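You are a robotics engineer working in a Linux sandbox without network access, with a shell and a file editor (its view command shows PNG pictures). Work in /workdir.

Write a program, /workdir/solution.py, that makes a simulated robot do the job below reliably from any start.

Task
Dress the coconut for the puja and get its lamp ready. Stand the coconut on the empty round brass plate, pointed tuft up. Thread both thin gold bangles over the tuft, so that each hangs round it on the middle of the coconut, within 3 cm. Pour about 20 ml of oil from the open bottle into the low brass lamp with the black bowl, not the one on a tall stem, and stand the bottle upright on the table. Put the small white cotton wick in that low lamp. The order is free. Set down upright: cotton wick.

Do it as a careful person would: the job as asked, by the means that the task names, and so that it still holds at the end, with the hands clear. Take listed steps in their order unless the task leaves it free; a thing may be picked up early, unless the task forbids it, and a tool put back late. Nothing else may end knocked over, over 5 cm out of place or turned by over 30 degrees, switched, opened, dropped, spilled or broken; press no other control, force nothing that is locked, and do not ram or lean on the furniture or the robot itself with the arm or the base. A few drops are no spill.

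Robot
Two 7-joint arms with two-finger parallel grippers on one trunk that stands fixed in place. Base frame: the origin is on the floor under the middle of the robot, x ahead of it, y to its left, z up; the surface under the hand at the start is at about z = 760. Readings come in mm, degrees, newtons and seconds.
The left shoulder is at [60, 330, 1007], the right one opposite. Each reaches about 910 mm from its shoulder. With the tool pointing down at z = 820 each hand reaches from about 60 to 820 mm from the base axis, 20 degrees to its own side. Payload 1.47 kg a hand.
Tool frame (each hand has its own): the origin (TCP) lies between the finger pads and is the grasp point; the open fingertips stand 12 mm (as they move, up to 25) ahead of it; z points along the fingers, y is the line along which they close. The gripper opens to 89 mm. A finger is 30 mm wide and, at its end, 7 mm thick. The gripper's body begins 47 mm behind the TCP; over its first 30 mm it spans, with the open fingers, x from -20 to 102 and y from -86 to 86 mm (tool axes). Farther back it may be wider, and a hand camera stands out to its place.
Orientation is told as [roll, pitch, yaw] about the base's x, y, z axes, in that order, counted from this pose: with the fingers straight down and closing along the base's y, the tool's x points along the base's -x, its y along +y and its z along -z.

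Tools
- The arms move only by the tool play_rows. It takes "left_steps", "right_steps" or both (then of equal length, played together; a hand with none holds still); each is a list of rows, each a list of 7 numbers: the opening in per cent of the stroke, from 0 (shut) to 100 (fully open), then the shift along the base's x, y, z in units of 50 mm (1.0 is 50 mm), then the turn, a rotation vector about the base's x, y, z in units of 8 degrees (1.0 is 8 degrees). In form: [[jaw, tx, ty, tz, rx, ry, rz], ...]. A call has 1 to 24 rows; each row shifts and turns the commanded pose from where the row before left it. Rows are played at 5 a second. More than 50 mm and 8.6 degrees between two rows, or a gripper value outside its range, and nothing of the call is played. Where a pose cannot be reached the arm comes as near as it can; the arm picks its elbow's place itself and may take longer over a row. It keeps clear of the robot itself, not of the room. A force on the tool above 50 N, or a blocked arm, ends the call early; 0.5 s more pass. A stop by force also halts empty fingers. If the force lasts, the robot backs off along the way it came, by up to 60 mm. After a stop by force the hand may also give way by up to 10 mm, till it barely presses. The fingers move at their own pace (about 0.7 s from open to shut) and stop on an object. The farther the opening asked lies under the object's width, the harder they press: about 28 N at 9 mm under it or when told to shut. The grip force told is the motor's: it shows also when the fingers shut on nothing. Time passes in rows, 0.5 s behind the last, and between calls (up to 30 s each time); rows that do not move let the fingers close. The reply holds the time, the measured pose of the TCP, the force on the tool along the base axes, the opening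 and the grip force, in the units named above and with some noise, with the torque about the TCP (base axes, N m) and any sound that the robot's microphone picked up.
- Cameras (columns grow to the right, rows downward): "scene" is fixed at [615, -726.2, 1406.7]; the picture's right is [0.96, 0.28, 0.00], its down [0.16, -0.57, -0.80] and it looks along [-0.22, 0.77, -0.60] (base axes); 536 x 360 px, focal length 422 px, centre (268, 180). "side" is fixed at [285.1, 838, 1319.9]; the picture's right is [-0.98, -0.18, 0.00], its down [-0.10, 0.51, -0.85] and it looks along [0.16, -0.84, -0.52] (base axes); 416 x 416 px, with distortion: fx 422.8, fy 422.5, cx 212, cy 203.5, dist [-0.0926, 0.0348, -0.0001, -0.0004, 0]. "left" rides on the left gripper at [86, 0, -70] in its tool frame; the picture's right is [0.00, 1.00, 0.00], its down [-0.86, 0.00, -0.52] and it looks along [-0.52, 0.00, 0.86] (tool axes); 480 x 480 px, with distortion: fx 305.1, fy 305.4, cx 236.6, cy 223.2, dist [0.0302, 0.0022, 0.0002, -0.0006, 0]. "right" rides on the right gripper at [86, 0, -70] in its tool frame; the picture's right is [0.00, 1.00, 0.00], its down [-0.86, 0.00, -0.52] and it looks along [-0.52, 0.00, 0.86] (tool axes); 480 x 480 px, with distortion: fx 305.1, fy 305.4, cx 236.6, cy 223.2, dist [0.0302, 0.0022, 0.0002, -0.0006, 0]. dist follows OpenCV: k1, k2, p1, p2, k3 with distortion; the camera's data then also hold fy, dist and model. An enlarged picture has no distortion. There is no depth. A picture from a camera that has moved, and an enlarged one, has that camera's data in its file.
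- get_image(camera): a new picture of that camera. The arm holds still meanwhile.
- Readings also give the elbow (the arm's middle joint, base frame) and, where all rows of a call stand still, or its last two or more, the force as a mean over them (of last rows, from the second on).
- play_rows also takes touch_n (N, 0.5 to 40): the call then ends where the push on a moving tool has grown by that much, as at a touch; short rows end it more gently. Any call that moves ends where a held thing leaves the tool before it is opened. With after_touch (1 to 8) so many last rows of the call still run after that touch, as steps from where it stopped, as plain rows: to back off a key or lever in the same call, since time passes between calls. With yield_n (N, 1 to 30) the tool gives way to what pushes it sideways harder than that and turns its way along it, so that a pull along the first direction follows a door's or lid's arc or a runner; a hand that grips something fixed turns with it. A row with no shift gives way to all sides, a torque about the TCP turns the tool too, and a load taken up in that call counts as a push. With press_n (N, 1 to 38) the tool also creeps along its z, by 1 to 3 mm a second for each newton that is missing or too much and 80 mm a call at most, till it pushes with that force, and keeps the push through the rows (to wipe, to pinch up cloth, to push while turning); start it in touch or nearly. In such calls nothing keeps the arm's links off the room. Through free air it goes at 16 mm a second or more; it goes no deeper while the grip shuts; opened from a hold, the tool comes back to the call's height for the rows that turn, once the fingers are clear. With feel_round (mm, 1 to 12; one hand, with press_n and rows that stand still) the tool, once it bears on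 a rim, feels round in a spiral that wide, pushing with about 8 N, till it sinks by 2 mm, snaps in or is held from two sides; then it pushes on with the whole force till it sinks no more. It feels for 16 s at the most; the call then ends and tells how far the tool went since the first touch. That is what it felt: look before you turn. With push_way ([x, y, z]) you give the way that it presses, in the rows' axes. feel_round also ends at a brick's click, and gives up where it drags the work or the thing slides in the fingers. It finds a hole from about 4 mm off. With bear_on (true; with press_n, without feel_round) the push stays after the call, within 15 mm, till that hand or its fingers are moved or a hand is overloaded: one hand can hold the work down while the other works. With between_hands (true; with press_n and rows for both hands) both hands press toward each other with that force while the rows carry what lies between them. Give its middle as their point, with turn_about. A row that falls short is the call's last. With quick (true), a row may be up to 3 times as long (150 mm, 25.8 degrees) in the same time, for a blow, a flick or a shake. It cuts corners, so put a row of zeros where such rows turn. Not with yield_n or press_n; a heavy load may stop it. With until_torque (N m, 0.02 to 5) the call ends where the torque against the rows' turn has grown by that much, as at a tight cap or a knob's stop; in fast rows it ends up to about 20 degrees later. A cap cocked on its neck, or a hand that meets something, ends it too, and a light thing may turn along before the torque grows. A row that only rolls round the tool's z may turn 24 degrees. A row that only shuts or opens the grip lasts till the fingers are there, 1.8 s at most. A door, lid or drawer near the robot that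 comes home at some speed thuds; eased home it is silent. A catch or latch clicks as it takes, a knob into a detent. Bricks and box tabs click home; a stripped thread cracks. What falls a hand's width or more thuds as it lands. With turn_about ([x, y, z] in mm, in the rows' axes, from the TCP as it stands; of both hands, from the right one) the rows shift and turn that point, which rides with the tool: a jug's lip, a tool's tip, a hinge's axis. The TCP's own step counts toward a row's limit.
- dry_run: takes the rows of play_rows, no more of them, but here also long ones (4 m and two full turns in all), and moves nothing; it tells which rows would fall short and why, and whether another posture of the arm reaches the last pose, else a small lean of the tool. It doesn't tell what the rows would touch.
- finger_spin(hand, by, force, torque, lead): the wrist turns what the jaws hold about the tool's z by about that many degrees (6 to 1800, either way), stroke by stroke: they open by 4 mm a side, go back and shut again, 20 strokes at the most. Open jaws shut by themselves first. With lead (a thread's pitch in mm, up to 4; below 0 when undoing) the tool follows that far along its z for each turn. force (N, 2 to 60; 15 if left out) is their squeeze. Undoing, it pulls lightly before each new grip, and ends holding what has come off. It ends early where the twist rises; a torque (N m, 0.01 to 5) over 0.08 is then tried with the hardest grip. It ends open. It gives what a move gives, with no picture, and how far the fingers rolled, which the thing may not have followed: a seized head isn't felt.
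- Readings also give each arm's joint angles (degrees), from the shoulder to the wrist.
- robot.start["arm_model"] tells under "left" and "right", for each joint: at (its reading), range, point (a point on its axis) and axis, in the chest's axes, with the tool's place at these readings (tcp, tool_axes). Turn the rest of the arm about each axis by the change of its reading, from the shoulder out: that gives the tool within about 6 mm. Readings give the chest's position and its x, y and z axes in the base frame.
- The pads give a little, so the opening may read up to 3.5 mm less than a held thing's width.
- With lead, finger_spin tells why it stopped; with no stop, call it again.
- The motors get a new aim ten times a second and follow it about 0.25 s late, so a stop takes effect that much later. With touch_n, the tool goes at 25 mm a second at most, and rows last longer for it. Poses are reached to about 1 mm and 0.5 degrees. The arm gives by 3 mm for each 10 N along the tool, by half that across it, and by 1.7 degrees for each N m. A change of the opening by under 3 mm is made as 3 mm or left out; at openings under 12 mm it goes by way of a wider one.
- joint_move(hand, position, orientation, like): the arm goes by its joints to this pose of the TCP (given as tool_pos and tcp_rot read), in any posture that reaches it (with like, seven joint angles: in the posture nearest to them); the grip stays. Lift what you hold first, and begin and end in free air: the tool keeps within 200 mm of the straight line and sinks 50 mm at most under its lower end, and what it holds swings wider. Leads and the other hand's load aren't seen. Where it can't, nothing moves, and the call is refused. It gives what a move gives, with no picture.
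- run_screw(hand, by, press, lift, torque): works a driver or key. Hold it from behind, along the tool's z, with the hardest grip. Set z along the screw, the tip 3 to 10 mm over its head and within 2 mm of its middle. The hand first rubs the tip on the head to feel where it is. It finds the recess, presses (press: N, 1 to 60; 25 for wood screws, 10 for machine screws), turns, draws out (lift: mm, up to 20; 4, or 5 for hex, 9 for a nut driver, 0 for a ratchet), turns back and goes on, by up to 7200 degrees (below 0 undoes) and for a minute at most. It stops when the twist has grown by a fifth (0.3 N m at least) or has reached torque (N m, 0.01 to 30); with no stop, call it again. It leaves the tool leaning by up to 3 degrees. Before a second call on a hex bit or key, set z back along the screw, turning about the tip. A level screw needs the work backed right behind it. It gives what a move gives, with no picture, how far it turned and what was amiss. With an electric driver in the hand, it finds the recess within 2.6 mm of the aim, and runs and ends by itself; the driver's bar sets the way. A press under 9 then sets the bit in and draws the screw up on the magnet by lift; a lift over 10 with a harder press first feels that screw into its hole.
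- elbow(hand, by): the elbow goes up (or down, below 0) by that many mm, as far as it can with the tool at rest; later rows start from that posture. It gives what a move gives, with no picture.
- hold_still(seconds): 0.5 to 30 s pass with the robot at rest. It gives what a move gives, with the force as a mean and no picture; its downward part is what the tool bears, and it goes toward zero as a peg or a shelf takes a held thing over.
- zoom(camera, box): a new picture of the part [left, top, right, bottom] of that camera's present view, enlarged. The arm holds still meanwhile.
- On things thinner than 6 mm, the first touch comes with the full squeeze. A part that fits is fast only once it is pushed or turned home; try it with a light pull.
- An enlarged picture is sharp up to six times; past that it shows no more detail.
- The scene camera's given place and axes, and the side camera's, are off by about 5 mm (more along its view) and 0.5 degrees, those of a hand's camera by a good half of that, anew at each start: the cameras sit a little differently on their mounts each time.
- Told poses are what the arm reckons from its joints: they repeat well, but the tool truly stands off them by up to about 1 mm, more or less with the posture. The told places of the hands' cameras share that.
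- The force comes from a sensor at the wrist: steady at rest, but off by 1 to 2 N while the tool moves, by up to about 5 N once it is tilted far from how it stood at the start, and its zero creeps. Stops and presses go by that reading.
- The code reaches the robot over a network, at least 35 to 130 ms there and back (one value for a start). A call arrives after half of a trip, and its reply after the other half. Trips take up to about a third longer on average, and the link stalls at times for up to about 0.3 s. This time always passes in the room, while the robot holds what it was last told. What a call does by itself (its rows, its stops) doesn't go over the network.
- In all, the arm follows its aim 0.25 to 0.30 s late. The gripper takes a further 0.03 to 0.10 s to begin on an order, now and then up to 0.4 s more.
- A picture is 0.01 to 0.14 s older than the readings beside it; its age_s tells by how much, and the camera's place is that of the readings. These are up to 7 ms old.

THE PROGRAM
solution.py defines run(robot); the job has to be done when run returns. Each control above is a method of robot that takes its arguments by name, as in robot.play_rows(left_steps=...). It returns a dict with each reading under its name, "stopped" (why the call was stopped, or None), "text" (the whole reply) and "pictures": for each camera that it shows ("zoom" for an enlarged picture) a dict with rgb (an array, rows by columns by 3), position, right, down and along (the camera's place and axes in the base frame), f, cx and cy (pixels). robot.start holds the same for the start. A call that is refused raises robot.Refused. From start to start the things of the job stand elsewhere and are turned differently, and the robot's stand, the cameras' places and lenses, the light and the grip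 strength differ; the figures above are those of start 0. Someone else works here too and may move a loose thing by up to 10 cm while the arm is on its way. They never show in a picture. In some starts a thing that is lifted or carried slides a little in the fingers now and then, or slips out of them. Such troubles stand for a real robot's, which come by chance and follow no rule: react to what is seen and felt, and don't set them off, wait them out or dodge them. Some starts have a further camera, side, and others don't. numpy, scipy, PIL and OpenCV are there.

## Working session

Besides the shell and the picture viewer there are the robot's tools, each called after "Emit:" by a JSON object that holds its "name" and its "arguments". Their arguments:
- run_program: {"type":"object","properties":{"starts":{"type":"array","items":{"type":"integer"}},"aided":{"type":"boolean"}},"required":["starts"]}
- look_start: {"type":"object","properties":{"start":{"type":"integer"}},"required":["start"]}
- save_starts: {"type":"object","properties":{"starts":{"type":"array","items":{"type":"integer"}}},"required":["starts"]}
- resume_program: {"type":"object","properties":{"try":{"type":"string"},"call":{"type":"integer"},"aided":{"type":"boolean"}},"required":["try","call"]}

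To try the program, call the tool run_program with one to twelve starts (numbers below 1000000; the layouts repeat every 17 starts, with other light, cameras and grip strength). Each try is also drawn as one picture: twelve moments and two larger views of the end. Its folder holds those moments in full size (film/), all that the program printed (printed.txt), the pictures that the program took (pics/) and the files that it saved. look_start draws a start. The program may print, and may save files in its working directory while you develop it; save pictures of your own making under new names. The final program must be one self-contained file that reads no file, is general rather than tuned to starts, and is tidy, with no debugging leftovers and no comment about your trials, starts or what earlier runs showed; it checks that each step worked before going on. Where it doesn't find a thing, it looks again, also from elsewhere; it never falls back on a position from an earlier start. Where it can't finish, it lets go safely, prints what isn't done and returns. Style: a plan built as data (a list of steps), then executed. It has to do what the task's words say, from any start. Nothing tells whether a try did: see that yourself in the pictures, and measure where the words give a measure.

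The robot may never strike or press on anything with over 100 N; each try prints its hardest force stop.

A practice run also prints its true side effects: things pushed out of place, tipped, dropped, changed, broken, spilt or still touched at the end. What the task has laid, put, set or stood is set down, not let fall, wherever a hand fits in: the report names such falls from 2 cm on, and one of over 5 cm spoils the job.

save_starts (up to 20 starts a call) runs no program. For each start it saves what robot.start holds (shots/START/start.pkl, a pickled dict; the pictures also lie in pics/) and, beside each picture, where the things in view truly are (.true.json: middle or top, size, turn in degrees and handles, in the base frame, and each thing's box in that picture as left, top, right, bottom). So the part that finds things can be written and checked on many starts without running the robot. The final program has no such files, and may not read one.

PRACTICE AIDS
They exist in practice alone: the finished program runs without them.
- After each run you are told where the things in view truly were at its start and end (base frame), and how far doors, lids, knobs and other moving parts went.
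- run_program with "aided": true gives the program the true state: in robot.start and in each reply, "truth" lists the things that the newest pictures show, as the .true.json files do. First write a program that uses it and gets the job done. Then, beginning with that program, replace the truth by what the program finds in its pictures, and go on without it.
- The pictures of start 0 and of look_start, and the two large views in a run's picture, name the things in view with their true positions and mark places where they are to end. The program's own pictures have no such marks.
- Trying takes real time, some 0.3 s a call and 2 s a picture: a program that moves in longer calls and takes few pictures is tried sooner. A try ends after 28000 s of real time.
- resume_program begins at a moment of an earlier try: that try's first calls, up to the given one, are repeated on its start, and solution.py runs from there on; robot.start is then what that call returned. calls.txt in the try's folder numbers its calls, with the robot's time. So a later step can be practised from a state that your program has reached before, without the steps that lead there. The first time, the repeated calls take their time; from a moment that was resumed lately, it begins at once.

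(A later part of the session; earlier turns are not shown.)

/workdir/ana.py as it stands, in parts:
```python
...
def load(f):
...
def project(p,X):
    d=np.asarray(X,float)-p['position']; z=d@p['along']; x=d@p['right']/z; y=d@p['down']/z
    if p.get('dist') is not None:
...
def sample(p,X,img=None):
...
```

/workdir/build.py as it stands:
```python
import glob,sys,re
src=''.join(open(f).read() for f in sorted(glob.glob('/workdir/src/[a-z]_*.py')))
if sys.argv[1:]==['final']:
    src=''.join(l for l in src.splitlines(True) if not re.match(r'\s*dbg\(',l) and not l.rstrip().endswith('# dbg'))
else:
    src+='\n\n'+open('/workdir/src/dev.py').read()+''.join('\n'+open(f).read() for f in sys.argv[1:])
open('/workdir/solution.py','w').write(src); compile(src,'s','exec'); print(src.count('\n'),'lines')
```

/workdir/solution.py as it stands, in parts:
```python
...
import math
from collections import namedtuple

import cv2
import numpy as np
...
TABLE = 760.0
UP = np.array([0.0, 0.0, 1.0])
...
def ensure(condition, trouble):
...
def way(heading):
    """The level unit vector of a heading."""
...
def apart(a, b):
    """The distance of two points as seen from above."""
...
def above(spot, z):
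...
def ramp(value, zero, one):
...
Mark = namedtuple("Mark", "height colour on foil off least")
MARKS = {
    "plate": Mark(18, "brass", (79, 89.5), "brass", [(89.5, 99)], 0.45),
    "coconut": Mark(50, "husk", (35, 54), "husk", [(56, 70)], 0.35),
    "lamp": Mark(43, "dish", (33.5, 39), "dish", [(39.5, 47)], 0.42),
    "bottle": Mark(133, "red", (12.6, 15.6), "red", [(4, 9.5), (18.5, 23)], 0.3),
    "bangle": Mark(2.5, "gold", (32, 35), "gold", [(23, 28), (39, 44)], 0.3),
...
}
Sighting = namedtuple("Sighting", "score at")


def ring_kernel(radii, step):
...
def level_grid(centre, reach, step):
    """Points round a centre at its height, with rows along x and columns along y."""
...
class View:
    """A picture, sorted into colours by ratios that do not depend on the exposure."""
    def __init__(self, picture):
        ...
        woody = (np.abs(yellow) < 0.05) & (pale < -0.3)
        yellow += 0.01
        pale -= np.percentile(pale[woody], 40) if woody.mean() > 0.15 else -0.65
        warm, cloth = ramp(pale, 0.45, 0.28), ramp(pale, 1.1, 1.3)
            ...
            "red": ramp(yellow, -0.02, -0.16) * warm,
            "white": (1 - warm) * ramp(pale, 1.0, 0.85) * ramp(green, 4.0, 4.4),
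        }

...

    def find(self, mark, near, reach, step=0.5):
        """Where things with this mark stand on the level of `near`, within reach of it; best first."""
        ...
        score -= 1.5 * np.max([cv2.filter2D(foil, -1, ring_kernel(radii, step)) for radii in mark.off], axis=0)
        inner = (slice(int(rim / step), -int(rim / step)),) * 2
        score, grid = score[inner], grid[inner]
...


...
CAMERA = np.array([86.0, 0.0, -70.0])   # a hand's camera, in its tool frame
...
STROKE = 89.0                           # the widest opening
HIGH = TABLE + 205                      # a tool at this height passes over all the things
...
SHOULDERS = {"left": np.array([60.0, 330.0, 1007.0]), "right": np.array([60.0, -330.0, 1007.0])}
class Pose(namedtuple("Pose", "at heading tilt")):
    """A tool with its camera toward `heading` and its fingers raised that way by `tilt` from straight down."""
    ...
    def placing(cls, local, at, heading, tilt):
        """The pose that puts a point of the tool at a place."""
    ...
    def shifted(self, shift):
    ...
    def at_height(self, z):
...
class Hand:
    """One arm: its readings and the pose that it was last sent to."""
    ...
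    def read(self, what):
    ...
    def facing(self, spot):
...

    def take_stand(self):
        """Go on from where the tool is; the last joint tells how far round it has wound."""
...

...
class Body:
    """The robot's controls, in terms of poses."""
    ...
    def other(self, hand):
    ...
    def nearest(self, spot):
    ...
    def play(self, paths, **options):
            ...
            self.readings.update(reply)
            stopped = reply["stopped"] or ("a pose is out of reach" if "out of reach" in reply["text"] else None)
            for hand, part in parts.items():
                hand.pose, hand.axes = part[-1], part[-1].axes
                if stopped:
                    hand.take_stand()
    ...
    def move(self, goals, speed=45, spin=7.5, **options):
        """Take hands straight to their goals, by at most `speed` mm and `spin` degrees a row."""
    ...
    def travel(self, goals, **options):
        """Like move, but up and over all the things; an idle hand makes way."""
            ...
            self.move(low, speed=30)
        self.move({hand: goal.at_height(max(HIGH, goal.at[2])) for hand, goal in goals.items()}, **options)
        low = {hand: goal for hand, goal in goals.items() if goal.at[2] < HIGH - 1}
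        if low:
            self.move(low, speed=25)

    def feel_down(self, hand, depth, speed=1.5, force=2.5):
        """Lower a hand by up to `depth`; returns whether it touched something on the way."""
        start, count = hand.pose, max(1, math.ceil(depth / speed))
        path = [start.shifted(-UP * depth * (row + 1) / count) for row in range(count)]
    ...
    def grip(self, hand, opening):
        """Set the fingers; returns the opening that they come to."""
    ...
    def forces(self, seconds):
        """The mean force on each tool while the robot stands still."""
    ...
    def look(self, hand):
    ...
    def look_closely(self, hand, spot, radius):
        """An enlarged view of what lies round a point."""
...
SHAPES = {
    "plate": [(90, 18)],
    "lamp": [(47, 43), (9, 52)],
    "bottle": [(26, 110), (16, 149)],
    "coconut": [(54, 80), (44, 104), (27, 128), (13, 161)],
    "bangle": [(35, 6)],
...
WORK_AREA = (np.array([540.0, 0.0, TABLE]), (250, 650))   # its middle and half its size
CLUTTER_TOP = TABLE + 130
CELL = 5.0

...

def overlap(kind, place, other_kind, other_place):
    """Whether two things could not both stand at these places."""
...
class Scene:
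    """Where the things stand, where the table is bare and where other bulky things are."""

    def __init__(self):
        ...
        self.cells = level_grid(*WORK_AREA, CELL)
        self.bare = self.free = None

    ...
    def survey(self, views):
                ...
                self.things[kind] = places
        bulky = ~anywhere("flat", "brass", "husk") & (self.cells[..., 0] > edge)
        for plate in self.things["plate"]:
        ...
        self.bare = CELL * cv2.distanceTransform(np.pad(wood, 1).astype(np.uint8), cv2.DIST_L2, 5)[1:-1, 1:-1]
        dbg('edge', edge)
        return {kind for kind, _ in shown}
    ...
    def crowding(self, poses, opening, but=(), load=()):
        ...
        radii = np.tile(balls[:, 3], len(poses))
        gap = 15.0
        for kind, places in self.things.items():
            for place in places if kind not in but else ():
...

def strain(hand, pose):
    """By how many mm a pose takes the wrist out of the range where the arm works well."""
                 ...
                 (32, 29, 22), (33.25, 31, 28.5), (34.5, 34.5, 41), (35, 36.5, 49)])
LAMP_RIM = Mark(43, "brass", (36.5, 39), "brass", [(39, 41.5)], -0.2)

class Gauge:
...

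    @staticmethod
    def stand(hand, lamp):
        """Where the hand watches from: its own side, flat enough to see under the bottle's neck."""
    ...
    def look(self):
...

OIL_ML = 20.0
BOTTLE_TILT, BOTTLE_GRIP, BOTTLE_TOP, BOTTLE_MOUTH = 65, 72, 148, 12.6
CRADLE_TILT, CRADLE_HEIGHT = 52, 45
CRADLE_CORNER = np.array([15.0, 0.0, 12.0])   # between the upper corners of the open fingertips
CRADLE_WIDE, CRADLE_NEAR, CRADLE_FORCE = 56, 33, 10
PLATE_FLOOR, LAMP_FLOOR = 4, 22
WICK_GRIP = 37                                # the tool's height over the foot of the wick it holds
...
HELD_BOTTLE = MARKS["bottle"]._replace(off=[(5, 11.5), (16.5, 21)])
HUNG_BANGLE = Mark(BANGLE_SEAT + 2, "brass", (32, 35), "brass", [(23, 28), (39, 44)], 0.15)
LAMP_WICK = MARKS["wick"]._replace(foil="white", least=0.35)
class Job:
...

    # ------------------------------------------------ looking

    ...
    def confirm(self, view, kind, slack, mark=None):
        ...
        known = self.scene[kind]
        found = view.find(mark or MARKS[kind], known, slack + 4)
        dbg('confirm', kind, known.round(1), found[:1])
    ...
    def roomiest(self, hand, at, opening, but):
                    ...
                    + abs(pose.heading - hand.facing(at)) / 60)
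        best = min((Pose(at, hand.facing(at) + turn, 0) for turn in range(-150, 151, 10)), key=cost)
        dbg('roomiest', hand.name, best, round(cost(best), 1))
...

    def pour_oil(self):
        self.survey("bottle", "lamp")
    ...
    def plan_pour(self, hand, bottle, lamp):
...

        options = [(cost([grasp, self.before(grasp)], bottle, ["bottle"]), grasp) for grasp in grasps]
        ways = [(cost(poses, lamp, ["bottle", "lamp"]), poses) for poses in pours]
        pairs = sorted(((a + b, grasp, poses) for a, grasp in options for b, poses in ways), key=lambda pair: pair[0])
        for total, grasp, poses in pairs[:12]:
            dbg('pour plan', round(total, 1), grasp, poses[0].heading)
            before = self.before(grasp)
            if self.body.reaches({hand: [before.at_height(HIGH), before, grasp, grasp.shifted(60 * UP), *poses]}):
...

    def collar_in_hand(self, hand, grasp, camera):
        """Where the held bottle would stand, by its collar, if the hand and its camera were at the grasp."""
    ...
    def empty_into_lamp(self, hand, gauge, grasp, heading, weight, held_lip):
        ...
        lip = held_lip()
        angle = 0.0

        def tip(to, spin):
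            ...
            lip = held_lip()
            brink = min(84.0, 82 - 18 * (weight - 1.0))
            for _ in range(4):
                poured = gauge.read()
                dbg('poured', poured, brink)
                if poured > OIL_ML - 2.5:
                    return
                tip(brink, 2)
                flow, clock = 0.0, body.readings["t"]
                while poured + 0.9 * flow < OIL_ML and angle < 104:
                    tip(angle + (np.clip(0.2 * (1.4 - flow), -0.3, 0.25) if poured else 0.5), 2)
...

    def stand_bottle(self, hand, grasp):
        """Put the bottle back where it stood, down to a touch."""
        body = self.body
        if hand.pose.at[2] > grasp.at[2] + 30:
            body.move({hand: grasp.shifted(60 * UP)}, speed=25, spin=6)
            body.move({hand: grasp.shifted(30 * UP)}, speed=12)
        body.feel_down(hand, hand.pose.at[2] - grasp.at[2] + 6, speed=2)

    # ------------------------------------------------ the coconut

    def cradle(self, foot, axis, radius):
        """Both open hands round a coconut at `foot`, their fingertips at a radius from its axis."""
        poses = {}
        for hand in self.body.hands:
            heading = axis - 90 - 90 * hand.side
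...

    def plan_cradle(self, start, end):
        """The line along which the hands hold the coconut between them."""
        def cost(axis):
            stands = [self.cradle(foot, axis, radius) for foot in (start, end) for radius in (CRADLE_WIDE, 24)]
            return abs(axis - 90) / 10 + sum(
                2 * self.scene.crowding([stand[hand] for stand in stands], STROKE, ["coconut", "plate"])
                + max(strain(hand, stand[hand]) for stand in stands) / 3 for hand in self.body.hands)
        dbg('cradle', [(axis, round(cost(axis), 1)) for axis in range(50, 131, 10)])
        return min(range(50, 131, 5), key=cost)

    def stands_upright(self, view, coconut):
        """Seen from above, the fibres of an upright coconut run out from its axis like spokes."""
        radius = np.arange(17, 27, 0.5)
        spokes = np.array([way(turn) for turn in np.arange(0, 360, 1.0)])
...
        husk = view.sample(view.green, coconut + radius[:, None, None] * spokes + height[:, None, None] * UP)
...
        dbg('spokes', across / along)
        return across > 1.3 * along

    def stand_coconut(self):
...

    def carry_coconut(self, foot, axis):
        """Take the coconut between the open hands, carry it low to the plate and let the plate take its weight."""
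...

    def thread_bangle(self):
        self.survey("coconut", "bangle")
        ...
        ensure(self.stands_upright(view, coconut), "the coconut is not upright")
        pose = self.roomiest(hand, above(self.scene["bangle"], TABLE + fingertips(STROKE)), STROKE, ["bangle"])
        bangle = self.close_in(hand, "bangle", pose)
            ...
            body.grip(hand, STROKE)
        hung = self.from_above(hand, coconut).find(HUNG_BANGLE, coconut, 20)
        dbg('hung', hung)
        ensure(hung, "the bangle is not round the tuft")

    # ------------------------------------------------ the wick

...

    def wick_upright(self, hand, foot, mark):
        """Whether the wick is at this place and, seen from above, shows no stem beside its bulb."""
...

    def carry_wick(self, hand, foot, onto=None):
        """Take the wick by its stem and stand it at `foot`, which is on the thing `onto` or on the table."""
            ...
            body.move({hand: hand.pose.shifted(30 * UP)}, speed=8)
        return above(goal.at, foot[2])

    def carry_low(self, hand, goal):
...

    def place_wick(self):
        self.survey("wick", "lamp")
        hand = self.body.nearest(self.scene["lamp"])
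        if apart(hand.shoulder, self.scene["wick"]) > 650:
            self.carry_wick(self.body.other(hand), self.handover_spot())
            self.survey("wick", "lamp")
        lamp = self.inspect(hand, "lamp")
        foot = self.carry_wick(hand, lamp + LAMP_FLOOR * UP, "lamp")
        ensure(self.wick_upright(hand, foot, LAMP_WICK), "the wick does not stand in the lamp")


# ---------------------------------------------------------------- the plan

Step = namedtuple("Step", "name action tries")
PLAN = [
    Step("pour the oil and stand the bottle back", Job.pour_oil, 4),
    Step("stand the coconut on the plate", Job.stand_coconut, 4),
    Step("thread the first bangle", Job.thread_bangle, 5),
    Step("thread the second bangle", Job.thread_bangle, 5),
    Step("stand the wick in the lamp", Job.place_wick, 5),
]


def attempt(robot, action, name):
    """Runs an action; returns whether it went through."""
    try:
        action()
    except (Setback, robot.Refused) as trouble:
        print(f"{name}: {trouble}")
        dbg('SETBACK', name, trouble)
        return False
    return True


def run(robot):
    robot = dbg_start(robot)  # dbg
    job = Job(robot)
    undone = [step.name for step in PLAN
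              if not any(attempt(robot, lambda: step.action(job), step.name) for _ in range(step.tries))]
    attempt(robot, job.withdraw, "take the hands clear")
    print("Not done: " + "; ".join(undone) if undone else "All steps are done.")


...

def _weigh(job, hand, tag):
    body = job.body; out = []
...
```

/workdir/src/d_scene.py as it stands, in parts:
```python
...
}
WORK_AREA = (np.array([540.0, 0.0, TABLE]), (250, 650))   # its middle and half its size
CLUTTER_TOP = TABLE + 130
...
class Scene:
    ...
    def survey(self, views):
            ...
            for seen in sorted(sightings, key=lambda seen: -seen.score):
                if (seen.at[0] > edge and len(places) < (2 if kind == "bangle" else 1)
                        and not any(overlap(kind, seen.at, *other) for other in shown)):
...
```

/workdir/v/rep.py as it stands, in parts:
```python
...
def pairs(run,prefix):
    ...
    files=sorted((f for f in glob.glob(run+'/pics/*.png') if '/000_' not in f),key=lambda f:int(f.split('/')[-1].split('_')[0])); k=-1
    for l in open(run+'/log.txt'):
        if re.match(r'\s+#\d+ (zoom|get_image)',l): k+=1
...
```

View /tmp/o.png

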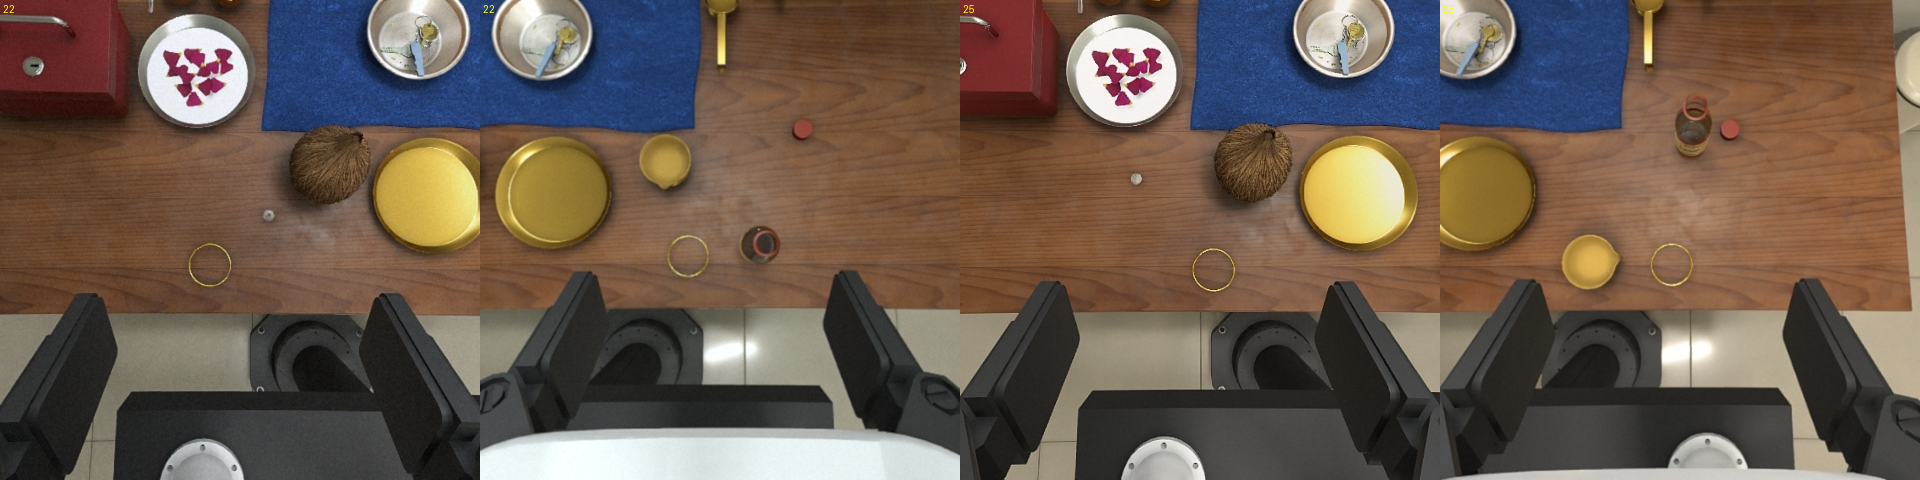

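```bash
cd /workdir && cp -r src /tmp/src_013 && python3 - <<'E'
def sub(p,old,new,n=1):
    s=open(p).read(); assert old in s,(p,old); open(p,'w').write(s.replace(old,new))
def between(p,a,b,new):
    s=open(p).read(); i=s.index(a); j=s.index(b,i); open(p,'w').write(s[:i]+new+s[j:])
A,B,C,D,E,F,G=(f'src/{n}.py' for n in 'a_head b_see c_move d_scene e_gauge f_job g_run'.split())
sub(A,"from collections import namedtuple\n","from collections import namedtuple\nfrom contextlib import suppress\n")
# seeing
sub(B,'''        yellow += 0.01
''','''        grey = ramp(pale, -0.52, -0.38) * ramp(green - np.median(green), 0.65, 0.5)
        yellow += 0.01
''')
sub(B,'''            "white": (1 - warm)''','''            "grey": grey,
            "white": (1 - warm)''')
between(B,"    def find(self","        inner = (slice",'''    def find(self, mark, near, reach, step=0.5, sizes=(1.0,)):
        """Where things with this mark stand on the level of `near`, within reach of it; best first."""
        rim = mark.off[-1][1] * max(sizes) + 2 * step
        grid = level_grid(near + mark.height * UP, np.add(reach, rim), step)
        colour, foil = (self.sample(self.colours[name], grid) for name in (mark.colour, mark.foil))

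        def fit(size):
            on, *off = (ring_kernel(size * np.array(radii), step) for radii in (mark.on, *mark.off))
            return cv2.filter2D(colour, -1, on) - 1.5 * np.max([cv2.filter2D(foil, -1, ring) for ring in off], axis=0)

        score = np.max([fit(size) for size in sizes], axis=0)
''')
sub(B,'''Sighting = namedtuple("Sighting", "score at")
''','''Sighting = namedtuple("Sighting", "score at")
NEAR_SIZES = (0.91, 0.94, 0.97, 1.0, 1.03, 1.06)   # from close by, the play in a camera's mount changes sizes
''')
# moving
between(C,"            stopped = reply[","            for hand, part in parts.items():\n                hand.pose",'''            stopped = reply["stopped"]
            if "out of reach" in reply["text"] and any(hand.misses(part[-1]) > 6 for hand, part in parts.items()):
                stopped = stopped or "a pose is out of reach"
''')
sub(C,'''    def take_stand(self):''','''    def misses(self, pose):
        return np.linalg.norm(self.read("tool_pos") - pose.at)

    def take_stand(self):''')
between(C,"        self.move({hand: goal.at_height(max","    def feel_down",'''        self.move({hand: goal.at_height(max(HIGH, goal.at[2])) for hand, goal in goals.items()}, **options)
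        for hand in goals:
            if hand.misses(hand.pose) > 2.5:
                hand.take_stand()
        if any(np.linalg.norm(goal.at - hand.pose.at) > 1 for hand, goal in goals.items()):
            self.move(goals, speed=25)

''')
# scene
sub(D,"CLUTTER_TOP = TABLE + 130\n","")
sub(D,"self.bare = self.free = None","self.bare = self.clutter = None")
between(D,"        bulky = ~anywhere","        dbg('edge'",'''        other = ~anywhere("flat", "brass", "husk") & (self.cells[..., 0] > edge)
        for plate in self.things["plate"]:
            other &= np.linalg.norm(self.cells - plate, axis=-1) > 90
        tall = other & (anywhere("red") | ~anywhere("flat", "solid"))
        self.clutter = [(height, distances(~bulky(mask))) for height, mask in ((35, other), (115, tall))]
        self.bare = distances(np.pad(wood, 1))[1:-1, 1:-1]
''')
between(D,"        gap = 15.0\n","def strain",'''        cell = np.round((centres - self.cells[0, 0])[:, :2] / CELL).astype(int)
        row, column = np.clip(cell, 0, np.subtract(self.bare.shape, 1)).T
        blocks = [(free[row, column], TABLE + height) for height, free in self.clutter]
        blocks += [(np.linalg.norm(centres[:, :2] - place[:2], axis=1) - radius, place[2] + height)
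                   for kind, places in self.things.items() if kind not in but
                   for place in places for radius, height in SHAPES[kind]]
        gap = 15.0
        for aside, top in blocks:
            over = centres[:, 2] - top
            outside = np.hypot(np.maximum(aside, 0), np.maximum(over, 0))
            gap = min(gap, np.min(outside + np.minimum(np.maximum(aside, over), 0) - radii))
        return 15.0 - gap


''')
sub(D,"def overlap(",'''def bulky(mask):
    """What is left of a map of cells without its pinholes and its small patches."""
    for change, size in ((cv2.MORPH_CLOSE, 3), (cv2.MORPH_OPEN, 15)):
        mask = cv2.morphologyEx(mask.astype(np.uint8), change, cv2.getStructuringElement(cv2.MORPH_ELLIPSE, (size, size)))
    return mask > 0


def distances(mask):
    """How far each cell is from the nearest one outside the mask."""
    return CELL * cv2.distanceTransform(mask.astype(np.uint8), cv2.DIST_L2, 5)


def overlap(''')
sub(D,'''"""Where the things stand, where the table is bare and where other bulky things are."""''','''"""Where the things stand, where the table is bare and where the other things are: low dishes, the tall red box."""''')
# job
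sub(F,'''CRADLE_CORNER = np''','''CRADLE_CORNER = np''')
between(F,"HUNG_BANGLE =","    # ------------------------------------------------ looking",'''HUNG_BANGLE = Mark(BANGLE_SEAT + 2, "brass", (31.5, 34.5), "brass", [(18, 25)], 0.35)
OILED_WICK = Mark(5, "grey", (0, 7), "grey", [(10.5, 14)], 0.35)


class Job:
    def __init__(self, robot):
        self.body = Body(robot)
        self.scene = Scene()
        self.chance = np.random.default_rng(0)
        self.setbacks = 0      # of the step in hand
        self.oiled = False
        self.bangles_on = 0

    def ranked(self, options, cost):
        """The options, cheapest first; after a setback, others that are nearly as good get their turn."""
        return sorted(options, key=lambda option: cost(option) + 2 * self.setbacks * self.chance.random())

''')
sub(F,"known, slack + 4)","known, slack + 4, sizes=NEAR_SIZES)")
sub(F,"best = min((Pose(at, hand.facing(at) + turn, 0) for turn in range(-150, 151, 10)), key=cost)","best = self.ranked([Pose(at, hand.facing(at) + turn, 0) for turn in range(-150, 151, 10)], cost)[0]")
between(F,"    def pour_oil","    @staticmethod\n    def lip_in_hand",'''    def pour_oil(self, ml):
        self.survey("bottle", "lamp")
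        body, hand = self.body, self.body.nearest(self.scene["lamp"])
        if not self.oiled:
            watcher = body.other(hand)
            lamp, bottle = self.inspect(hand, "lamp"), self.inspect(hand, "bottle")
            grasp, heading = self.plan_pour(hand, bottle, lamp)
            body.travel({hand: self.before(grasp).at_height(HIGH), watcher: Gauge.stand(watcher, lamp)})
            try:
                held_lip = self.take_bottle(hand, grasp)
                self.empty_into_lamp(hand, Gauge(body, watcher, lamp), grasp, heading, held_lip, ml)
            finally:
                self.stand_bottle(hand, grasp)
        self.inspect(hand, "bottle")

    @staticmethod
    def before(grasp, share=1.0):
        return grasp.shifted(share * (40 * UP - 85 * way(grasp.heading)))

''')
between(F,"        options = [(cost([grasp","            before = self.before(grasp)",'''        options = [(cost([grasp, self.before(grasp)], bottle, ["bottle"]), grasp) for grasp in grasps]
        ways = [(cost(poses, lamp, ["bottle", "lamp"]), poses) for poses in pours]
        pairs = [(a + b, grasp, poses) for a, grasp in options for b, poses in ways]
        for total, grasp, poses in self.ranked(pairs, lambda pair: pair[0])[:12]:
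            dbg('pour plan', round(total, 1), grasp, poses[0].heading)
''')
between(F,"    def collar_in_hand","        angle = 0.0\n",'''    def take_bottle(self, hand, grasp):
        """Grip and lift the bottle; returns a function that looks where its lip now is in the tool frame."""
        body = self.body
        body.move({hand: self.before(grasp)}, speed=25)
        for share in (0.6, 0.0):
            self.confirm(body.look(hand), "bottle", 14)
            body.move({hand: self.before(grasp, share)}, speed=10, touch_n=5)
        self.confirm(body.look(hand), "bottle", 12)
        ensure(42 < body.grip(hand, 0) < 54, "the fingers did not close on the bottle")
        camera, foot = body.look(hand).camera, grasp.at + 5 * way(grasp.heading) - BOTTLE_GRIP * UP

        def foot_by_collar():
            """Where the bottle would stand if the hand, with its camera, were back at the grasp."""
            view = body.look(hand)
            view.camera = camera
            found = [seen for slid in range(-10, 31, 2) for seen in view.find(HELD_BOTTLE, foot - slid * UP, 16)[:1]]
            ensure(found, "the bottle has shifted in the fingers")
            best = max(found, key=lambda seen: seen.score)
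            dbg('in hand', round(best.score, 2), (best.at - foot).round(1))
            return best.at

        error = foot_by_collar() - foot
        body.move({hand: grasp.shifted(12 * UP)}, speed=6)
        return lambda: self.lip_in_hand(grasp, foot_by_collar() - error)

    def empty_into_lamp(self, hand, gauge, grasp, heading, held_lip, ml):
        body, lamp = self.body, self.scene["lamp"]
        lip = held_lip()
''')
sub(F,"            brink = min(84.0, 82 - 18 * (weight - 1.0))\n","            brink = BOTTLE_BRINK\n")
sub(F,'''                poured = gauge.read()
                dbg('poured', poured, brink)
                if poured > OIL_ML - 2.5:
                    return
''','''                poured = max(gauge.read() - MENISCUS_ML, 0.0)
                dbg('poured', poured, brink)
                if poured > ml - 3:
                    self.oiled = True
                    return
''')
sub(F,"0.9 * flow < OIL_ML","0.9 * flow < ml")
sub(F,"OIL_ML = 20.0\n","")
sub(F,"CRADLE_TILT, CRADLE_HEIGHT =","BOTTLE_BRINK = 78                             # tipped so far, it does not pour yet\nCRADLE_TILT, CRADLE_HEIGHT =")
sub(E,"LAMP_RIM =","MENISCUS_ML = 4.0   # oil at rest creeps up the wall and reads so much too high\nLAMP_RIM =")
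between(F,"    def stand_bottle","    # ------------------------------------------------ the coconut",'''    def stand_bottle(self, hand, grasp):
        """Put the bottle, if it is held, back where it stood, down to a touch, and back away."""
        body = self.body
        if hand.opening < STROKE:
            if hand.pose.at[2] > grasp.at[2] + 40:
                with suppress(Setback):
                    body.move({hand: grasp.shifted(60 * UP)}, speed=25, spin=6)
                    body.move({hand: grasp.shifted(40 * UP)}, speed=12)
            with suppress(Setback):
                body.feel_down(hand, hand.pose.at[2] - grasp.at[2] + 6, speed=2)
            body.grip(hand, STROKE)
        body.move({hand: self.before(hand.pose)}, speed=15)

''')
between(F,"    def plan_cradle","    def stands_upright",'''    def plan_cradle(self, start, end):
        """The line along which the hands hold the coconut between them."""
        def stands(axis):
            return [self.cradle(start + CRADLE_OVER * UP, axis, CRADLE_WIDE), self.cradle(start, axis, CRADLE_WIDE),
                    self.cradle(start, axis, 24), self.cradle(end, axis, 24), self.cradle(end, axis, CRADLE_WIDE),
                    self.cradle(end + CRADLE_OVER * UP, axis, CRADLE_WIDE)]

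        def paths(axis):
            return {hand: [stand[hand] for stand in stands(axis)] for hand in self.body.hands}

        def cost(axis):
            return abs(axis - 90) / 10 + sum(
                2 * self.scene.crowding(path, STROKE, ["coconut", "plate"]) + max(strain(hand, pose) for pose in path) / 3
                for hand, path in paths(axis).items())

        dbg('cradle', [(axis, round(cost(axis), 1)) for axis in range(50, 131, 10)])
        axes = self.ranked(range(50, 131, 5), cost)
        return next((axis for axis in axes[:6] if self.body.reaches(paths(axis))), axes[0])

''')
sub(F,"CRADLE_TILT, CRADLE_HEIGHT = 52, 45","CRADLE_TILT, CRADLE_HEIGHT, CRADLE_OVER = 52, 45, 160")
between(F,"    def stands_upright","    def carry_coconut",'''    def upright_coconut(self, view):
        """Where the coconut stands: seen from above, its fibres must run out from its axis like spokes."""
        coconut = self.confirm(view, "coconut", 35)
        radius = np.arange(17, 27, 0.5)
        spokes = np.array([way(turn) for turn in range(360)])
        height = np.interp(radius, [12, 30], [140, 114])
        husk = view.sample(view.green, coconut + radius[:, None, None] * spokes + height[:, None, None] * UP)
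        across, along = (np.median(np.abs(np.diff(husk, axis=axis))) for axis in (1, 0))
        dbg('spokes', across / along)
        ensure(across > 1.3 * along, "the coconut is not upright")
        return coconut

    def coconut_and_plate(self):
        self.survey("coconut", "plate")
        hand = self.body.nearest(self.scene["coconut"])
        plate = self.inspect(hand, "plate")
        return self.upright_coconut(self.from_above(hand, self.scene["coconut"])), plate

    def stand_coconut(self):
        body = self.body
        coconut, plate = self.coconut_and_plate()
        if apart(coconut, plate) < CENTRED:
            return
        axis = self.plan_cradle(coconut, plate + PLATE_FLOOR * UP)
        body.travel(self.cradle(coconut + CRADLE_OVER * UP, axis, CRADLE_WIDE))
        body.move(self.cradle(coconut + 115 * UP, axis, CRADLE_WIDE), speed=20)
        coconut = np.mean([self.confirm(body.look(hand), "coconut", 20) for hand in body.hands], axis=0)
        foot = coconut + (PLATE_FLOOR * UP if apart(coconut, plate) < 60 else 0)
        body.move(self.cradle(foot, axis, CRADLE_WIDE), speed=10, touch_n=5)
        try:
            self.carry_coconut(foot, axis)
        finally:
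            # Sliding down a little frees the fingers, between which the coconut may be wedged.
            for back, rise, speed in ((6, 0, 3), (4, -6, 2), (28, 6, 6)):
                body.move({hand: hand.pose.shifted(rise * UP - back * way(hand.pose.heading)) for hand in body.hands},
                          speed=speed)
            body.move({hand: hand.pose.at_height(HIGH) for hand in body.hands}, speed=25)
        ensure(apart(*self.coconut_and_plate()) < CENTRED, "the coconut is not on the middle of the plate")

''')
sub(F,"PLATE_FLOOR, LAMP_FLOOR =","CENTRED = 18                                  # so near the plate's middle the coconut is well placed\nPLATE_FLOOR, LAMP_FLOOR =")
between(F,"    def thread_bangle","        pose = self.roomiest(hand, above(self.scene[\"bangle\"]",'''    def thread_bangle(self, count):
        """Hang a bangle round the tuft, unless `count` of them are there."""
        if self.bangles_on >= count:
            return
        self.survey("coconut", "bangle")
        body, hand = self.body, self.body.nearest(self.scene["bangle"])
        coconut = self.upright_coconut(self.from_above(hand, self.scene["coconut"]))
''')
sub(F,'''find(HUNG_BANGLE, coconut, 20)''','''find(HUNG_BANGLE, coconut, 10, sizes=NEAR_SIZES)''')
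sub(F,'''        ensure(hung, "the bangle is not round the tuft")
''','''        ensure(hung, "the bangle is not round the tuft")
        self.bangles_on += 1
''')
between(F,"    def wick_upright","    def carry_wick",'''    def wick_in_lamp(self, hand):
        """Whether the wick is in the lamp; seen from above, it must show no stem beside its bulb."""
        self.body.travel({hand: Pose.placing(CAMERA, self.scene["lamp"] + 320 * UP, hand.facing(self.scene["lamp"]), 22)})
        floor = self.scene["lamp"] + LAMP_FLOOR * UP
        view = self.body.look_closely(hand, floor, 55)
        found = view.find(OILED_WICK, floor, 22)
        if found:
            grid = level_grid(found[0].at + 8 * UP, 20, 0.5)
            radius = np.linalg.norm(grid - grid[40, 40], axis=-1)
            cotton = binary_erosion(view.sample(view.colours["grey"], grid) > 0.5, iterations=3)
            stem = cotton[(radius > 11) & (radius < 18)].sum() * 0.25
            dbg('wick', found[0], 'stem', stem)
            ensure(stem < 5, "the wick lies in the lamp")
        return bool(found)

''')
sub(F,"        return above(goal.at, foot[2])\n","")
between(F,"    def place_wick","\n\n" if False else "        hand = self.body.nearest(self.scene[\"lamp\"])\n        if apart(hand.shoulder",'''    def place_wick(self):
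        self.survey("lamp")
        if not self.scene.things["wick"]:
            if self.wick_in_lamp(self.body.nearest(self.scene["lamp"])):
                return
            self.survey("wick", "lamp")
''')
s=open(F).read(); i=s.index("        foot = self.carry_wick(hand, lamp + LAMP")
open(F,'w').write(s[:i]+'''        self.carry_wick(hand, lamp + LAMP_FLOOR * UP, "lamp")
        ensure(self.wick_in_lamp(hand), "the wick is not in the lamp")


''')
open(G,'w').write('''# ---------------------------------------------------------------- the plan

Step = namedtuple("Step", "name action arguments tries")
PLAN = [
    Step("pour the oil and stand the bottle back", Job.pour_oil, {"ml": 20.0}, 5),
    Step("stand the coconut on the plate", Job.stand_coconut, {}, 5),
    Step("thread the first bangle", Job.thread_bangle, {"count": 1}, 6),
    Step("thread the second bangle", Job.thread_bangle, {"count": 2}, 6),
    Step("stand the wick in the lamp", Job.place_wick, {}, 8),
    Step("take the hands clear", Job.withdraw, {}, 3),
]


def execute(robot, job, step):
    """Tries a step until it goes through; returns whether it did."""
    for job.setbacks in range(step.tries):
        try:
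            step.action(job, **step.arguments)
            return True
        except (Setback, robot.Refused) as trouble:
            print(f"{step.name}: {trouble}")
            dbg('SETBACK', step.name, trouble)
    return False


def run(robot):
    robot = dbg_start(robot)  # dbg
    job = Job(robot)
    undone = [step.name for step in PLAN if not execute(robot, job, step)]
    print("Not done: " + "; ".join(undone) if undone else "All steps are done.")
''')
E
cat > hooks/weigh.py <<'E'
def _weigh(job, hand, grasp, tag):
    body = job.body; out = []
    def tare():
        body.feel_down(hand, hand.pose.at[2] - grasp.at[2] + 6, speed=3); body.grip(hand, 66); body.move({hand: grasp})
        out.append(round(float(body.forces(5.0)[hand][2]),3)); body.grip(hand, 0); body.move({hand: grasp.shifted(14*UP)}, speed=8)
    for k in range(10):
        tare(); out.append(round(float(body.forces(5.0)[hand][2]),3))
    tare()
    o = np.array(out); w = (o[:-1:2] + o[2::2])/2 - o[1::2]
    dbg('WEIGH', tag, round(w.mean(),4), round(w.std(),4), out)
_e = Job.empty_into_lamp
def _e2(self, hand, gauge, grasp, *a):
    _weigh(self, hand, grasp, 'before')
    _e(self, hand, gauge, grasp, *a)
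    self.body.move({hand: grasp.shifted(60 * UP)}, speed=25, spin=6); self.body.move({hand: grasp.shifted(35 * UP)}, speed=12)
    _weigh(self, hand, grasp, 'after'); dbg('final gauge', gauge.read())
Job.empty_into_lamp = _e2
E
python3 build.py hooks/weigh.py
cat > /tmp/c10.py <<'E'
import sys; sys.path.insert(0,'/workdir'); sys.path.insert(0,'/workdir/v'); sys.path.insert(0,'/tmp')
from ana import *
from rep import pairs
import re
src=open('solution.py').read(); exec(src[:src.index('def _weigh')])
dbg=lambda *a:None
def pos(l): return np.array([float(v) for v in re.findall(r'-?\d+\.\d*',l.split('array')[-1])][:3])
for run in sorted(glob.glob('runs/013_*')):
    o=[]
    L=open(run+'/log.txt').read().split('\n')
    lamp=pos([l for l in L if l.startswith('confirm lamp') and 'array' in l][-1])
    view=View(load(sorted(glob.glob(run+'/pics/*_zoom.png'))[-1])); found=view.find(OILED_WICK,lamp+22*UP,22)
    if found:
        grid = level_grid(found[0].at + 8 * UP, 20, 0.5); radius = np.linalg.norm(grid - grid[40, 40], axis=-1)
        cotton = binary_erosion(view.sample(view.colours["grey"], grid) > 0.5, iterations=3)
        o.append(f"wick {found[0].score:.2f} stem {cotton[(radius > 11) & (radius < 18)].sum() * 0.25}")
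    c=pos([l for l in L if l.startswith('confirm coconut') and 'array' in l][-1])
    for f,l in pairs(run,'hung'):
        o.append('hung '+str([round(g.score,2) for g in View(load(f)).find(HUNG_BANGLE._replace(least=-1),c,10,sizes=NEAR_SIZES)[:1]]))
    f,l=list(pairs(run,'spokes'))[1]; o.append('none '+str([round(g.score,2) for g in View(load(f)).find(HUNG_BANGLE._replace(least=-1),c,10,sizes=NEAR_SIZES)[:1]]))
    o.append('bangle')
    for f,l in list(pairs(run,'confirm bangle'))[:4]:
        k=np.array([float(v) for v in re.findall(r'-?\d+\.\d*',l.split(']')[0])]); o.append(f"{View(load(f)).find(MARKS['bangle'],k,15,sizes=NEAR_SIZES)[0].score:.2f}")
    fs=[[f for f in sorted(glob.glob(f'{run}/pics/*_{h}.png')) if abs(load(f)['position'][2]-1250)<5][0] for h in('left','right')]
    class R: start={}; 
    J=Job.__new__(Job); J.scene=Scene(); J.scene.survey([View(load(f)) for f in fs]); J.setbacks=0; J.chance=np.random.default_rng(0)
    class Bd:
        hands=[Hand.__new__(Hand),Hand.__new__(Hand)]
        def reaches(s,p): return True
    for h,n in zip(Bd.hands,('left','right')): h.side=1 if n=='left' else -1; h.shoulder=SHOULDERS[n]
    J.body=Bd(); o.append(f"axis {J.plan_cradle(J.scene['coconut'],J.scene['plate']+4*UP)}")
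    print(run[-2:],' '.join(o))
E
python3 /tmp/c10.py
```

```text
1045 lines
17 wick 0.95 stem 0.0 hung [0.9] hung [0.92] none [0.16] bangle 0.94 0.95 0.92 0.96 axis 80
18 wick 0.89 stem 0.0 hung [0.86] hung [0.89] none [0.0] bangle 0.96 0.99 0.95 0.95 axis 95
19 wick 0.99 stem 0.0 hung [0.9] hung [0.91] none [0.14] bangle 0.98 0.99 0.93 0.95 axis 90
20 wick 0.99 stem 0.0 hung [0.78] hung [0.9] none [0.2] bangle 0.95 0.92 0.97 0.98 axis 90
21 wick 0.94 stem 0.0 hung [0.89] hung [0.87] none [0.11] bangle 0.98 0.97 0.94 0.94 axis 90
22 wick 0.99 stem 0.0 hung [0.83] none [0.13] bangle 0.97 0.97 0.95 0.87 axis 65
23 wick 0.99 stem 0.0 hung [0.8] hung [0.91] none [0.21] bangle 0.98 0.93 0.98 0.96 axis 105
24 wick 0.99 stem 0.0 hung [0.93] hung [0.96] none [0.17] bangle 0.94 0.89 0.97 0.96 axis 90
25 wick 0.98 stem 0.0 hung [0.87] hung [0.9] none [0.32] bangle 0.96 0.92 0.96 0.97 axis 90
26 wick 0.93 stem 0.0 hung [0.9] hung [0.88] none [0.1] bangle 0.93 0.95 0.93 0.90 axis 90
27 wick 0.98 stem 0.0 hung [0.92] hung [0.92] none [0.24] bangle 0.98 0.97 0.97 0.89 axis 90
28 wick 0.98 stem 0.0 hung [0.83] hung [0.86] none [0.0] bangle 0.93 0.90 0.97 0.96 axis 70
```

```bash
cd /workdir && python3 - <<'E'
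def sub(p,old,new,n=1):
    s=open(p).read(); assert old in s,(p,old); open(p,'w').write(s.replace(old,new))
F='src/f_job.py'
sub(F,"[(18, 25)], 0.35)","[(18, 25)], 0.55)")
sub(F,"BOTTLE_BRINK = 78","BOTTLE_BRINK = 82")
sub(F,'''        self.bangles_on += 1
''','''        self.survey("coconut")
        ensure(len(self.scene.things["bangle"]) <= BANGLES - count, "the bangle has fallen back on the table")
        self.bangles_on = count
''')
sub('src/d_scene.py','(2 if kind == "bangle" else 1)','(BANGLES if kind == "bangle" else 1)')
sub('src/d_scene.py','WORK_AREA = (','BANGLES = 2\nWORK_AREA = (')
sub(F,'''        """Hang a bangle round the tuft, unless `count` of them are there."""
        if self.bangles_on >= count:
            return
''','''        """Hang one more bangle round the tuft, which makes `count` of them."""
''')
sub(F,"        self.bangles_on = count\n","")
sub(F,"        self.bangles_on = 0\n","")
E
python3 build.py hooks/weigh.py; cp /tmp/w.py /tmp/m.py v/
```

```text
1044 lines
```

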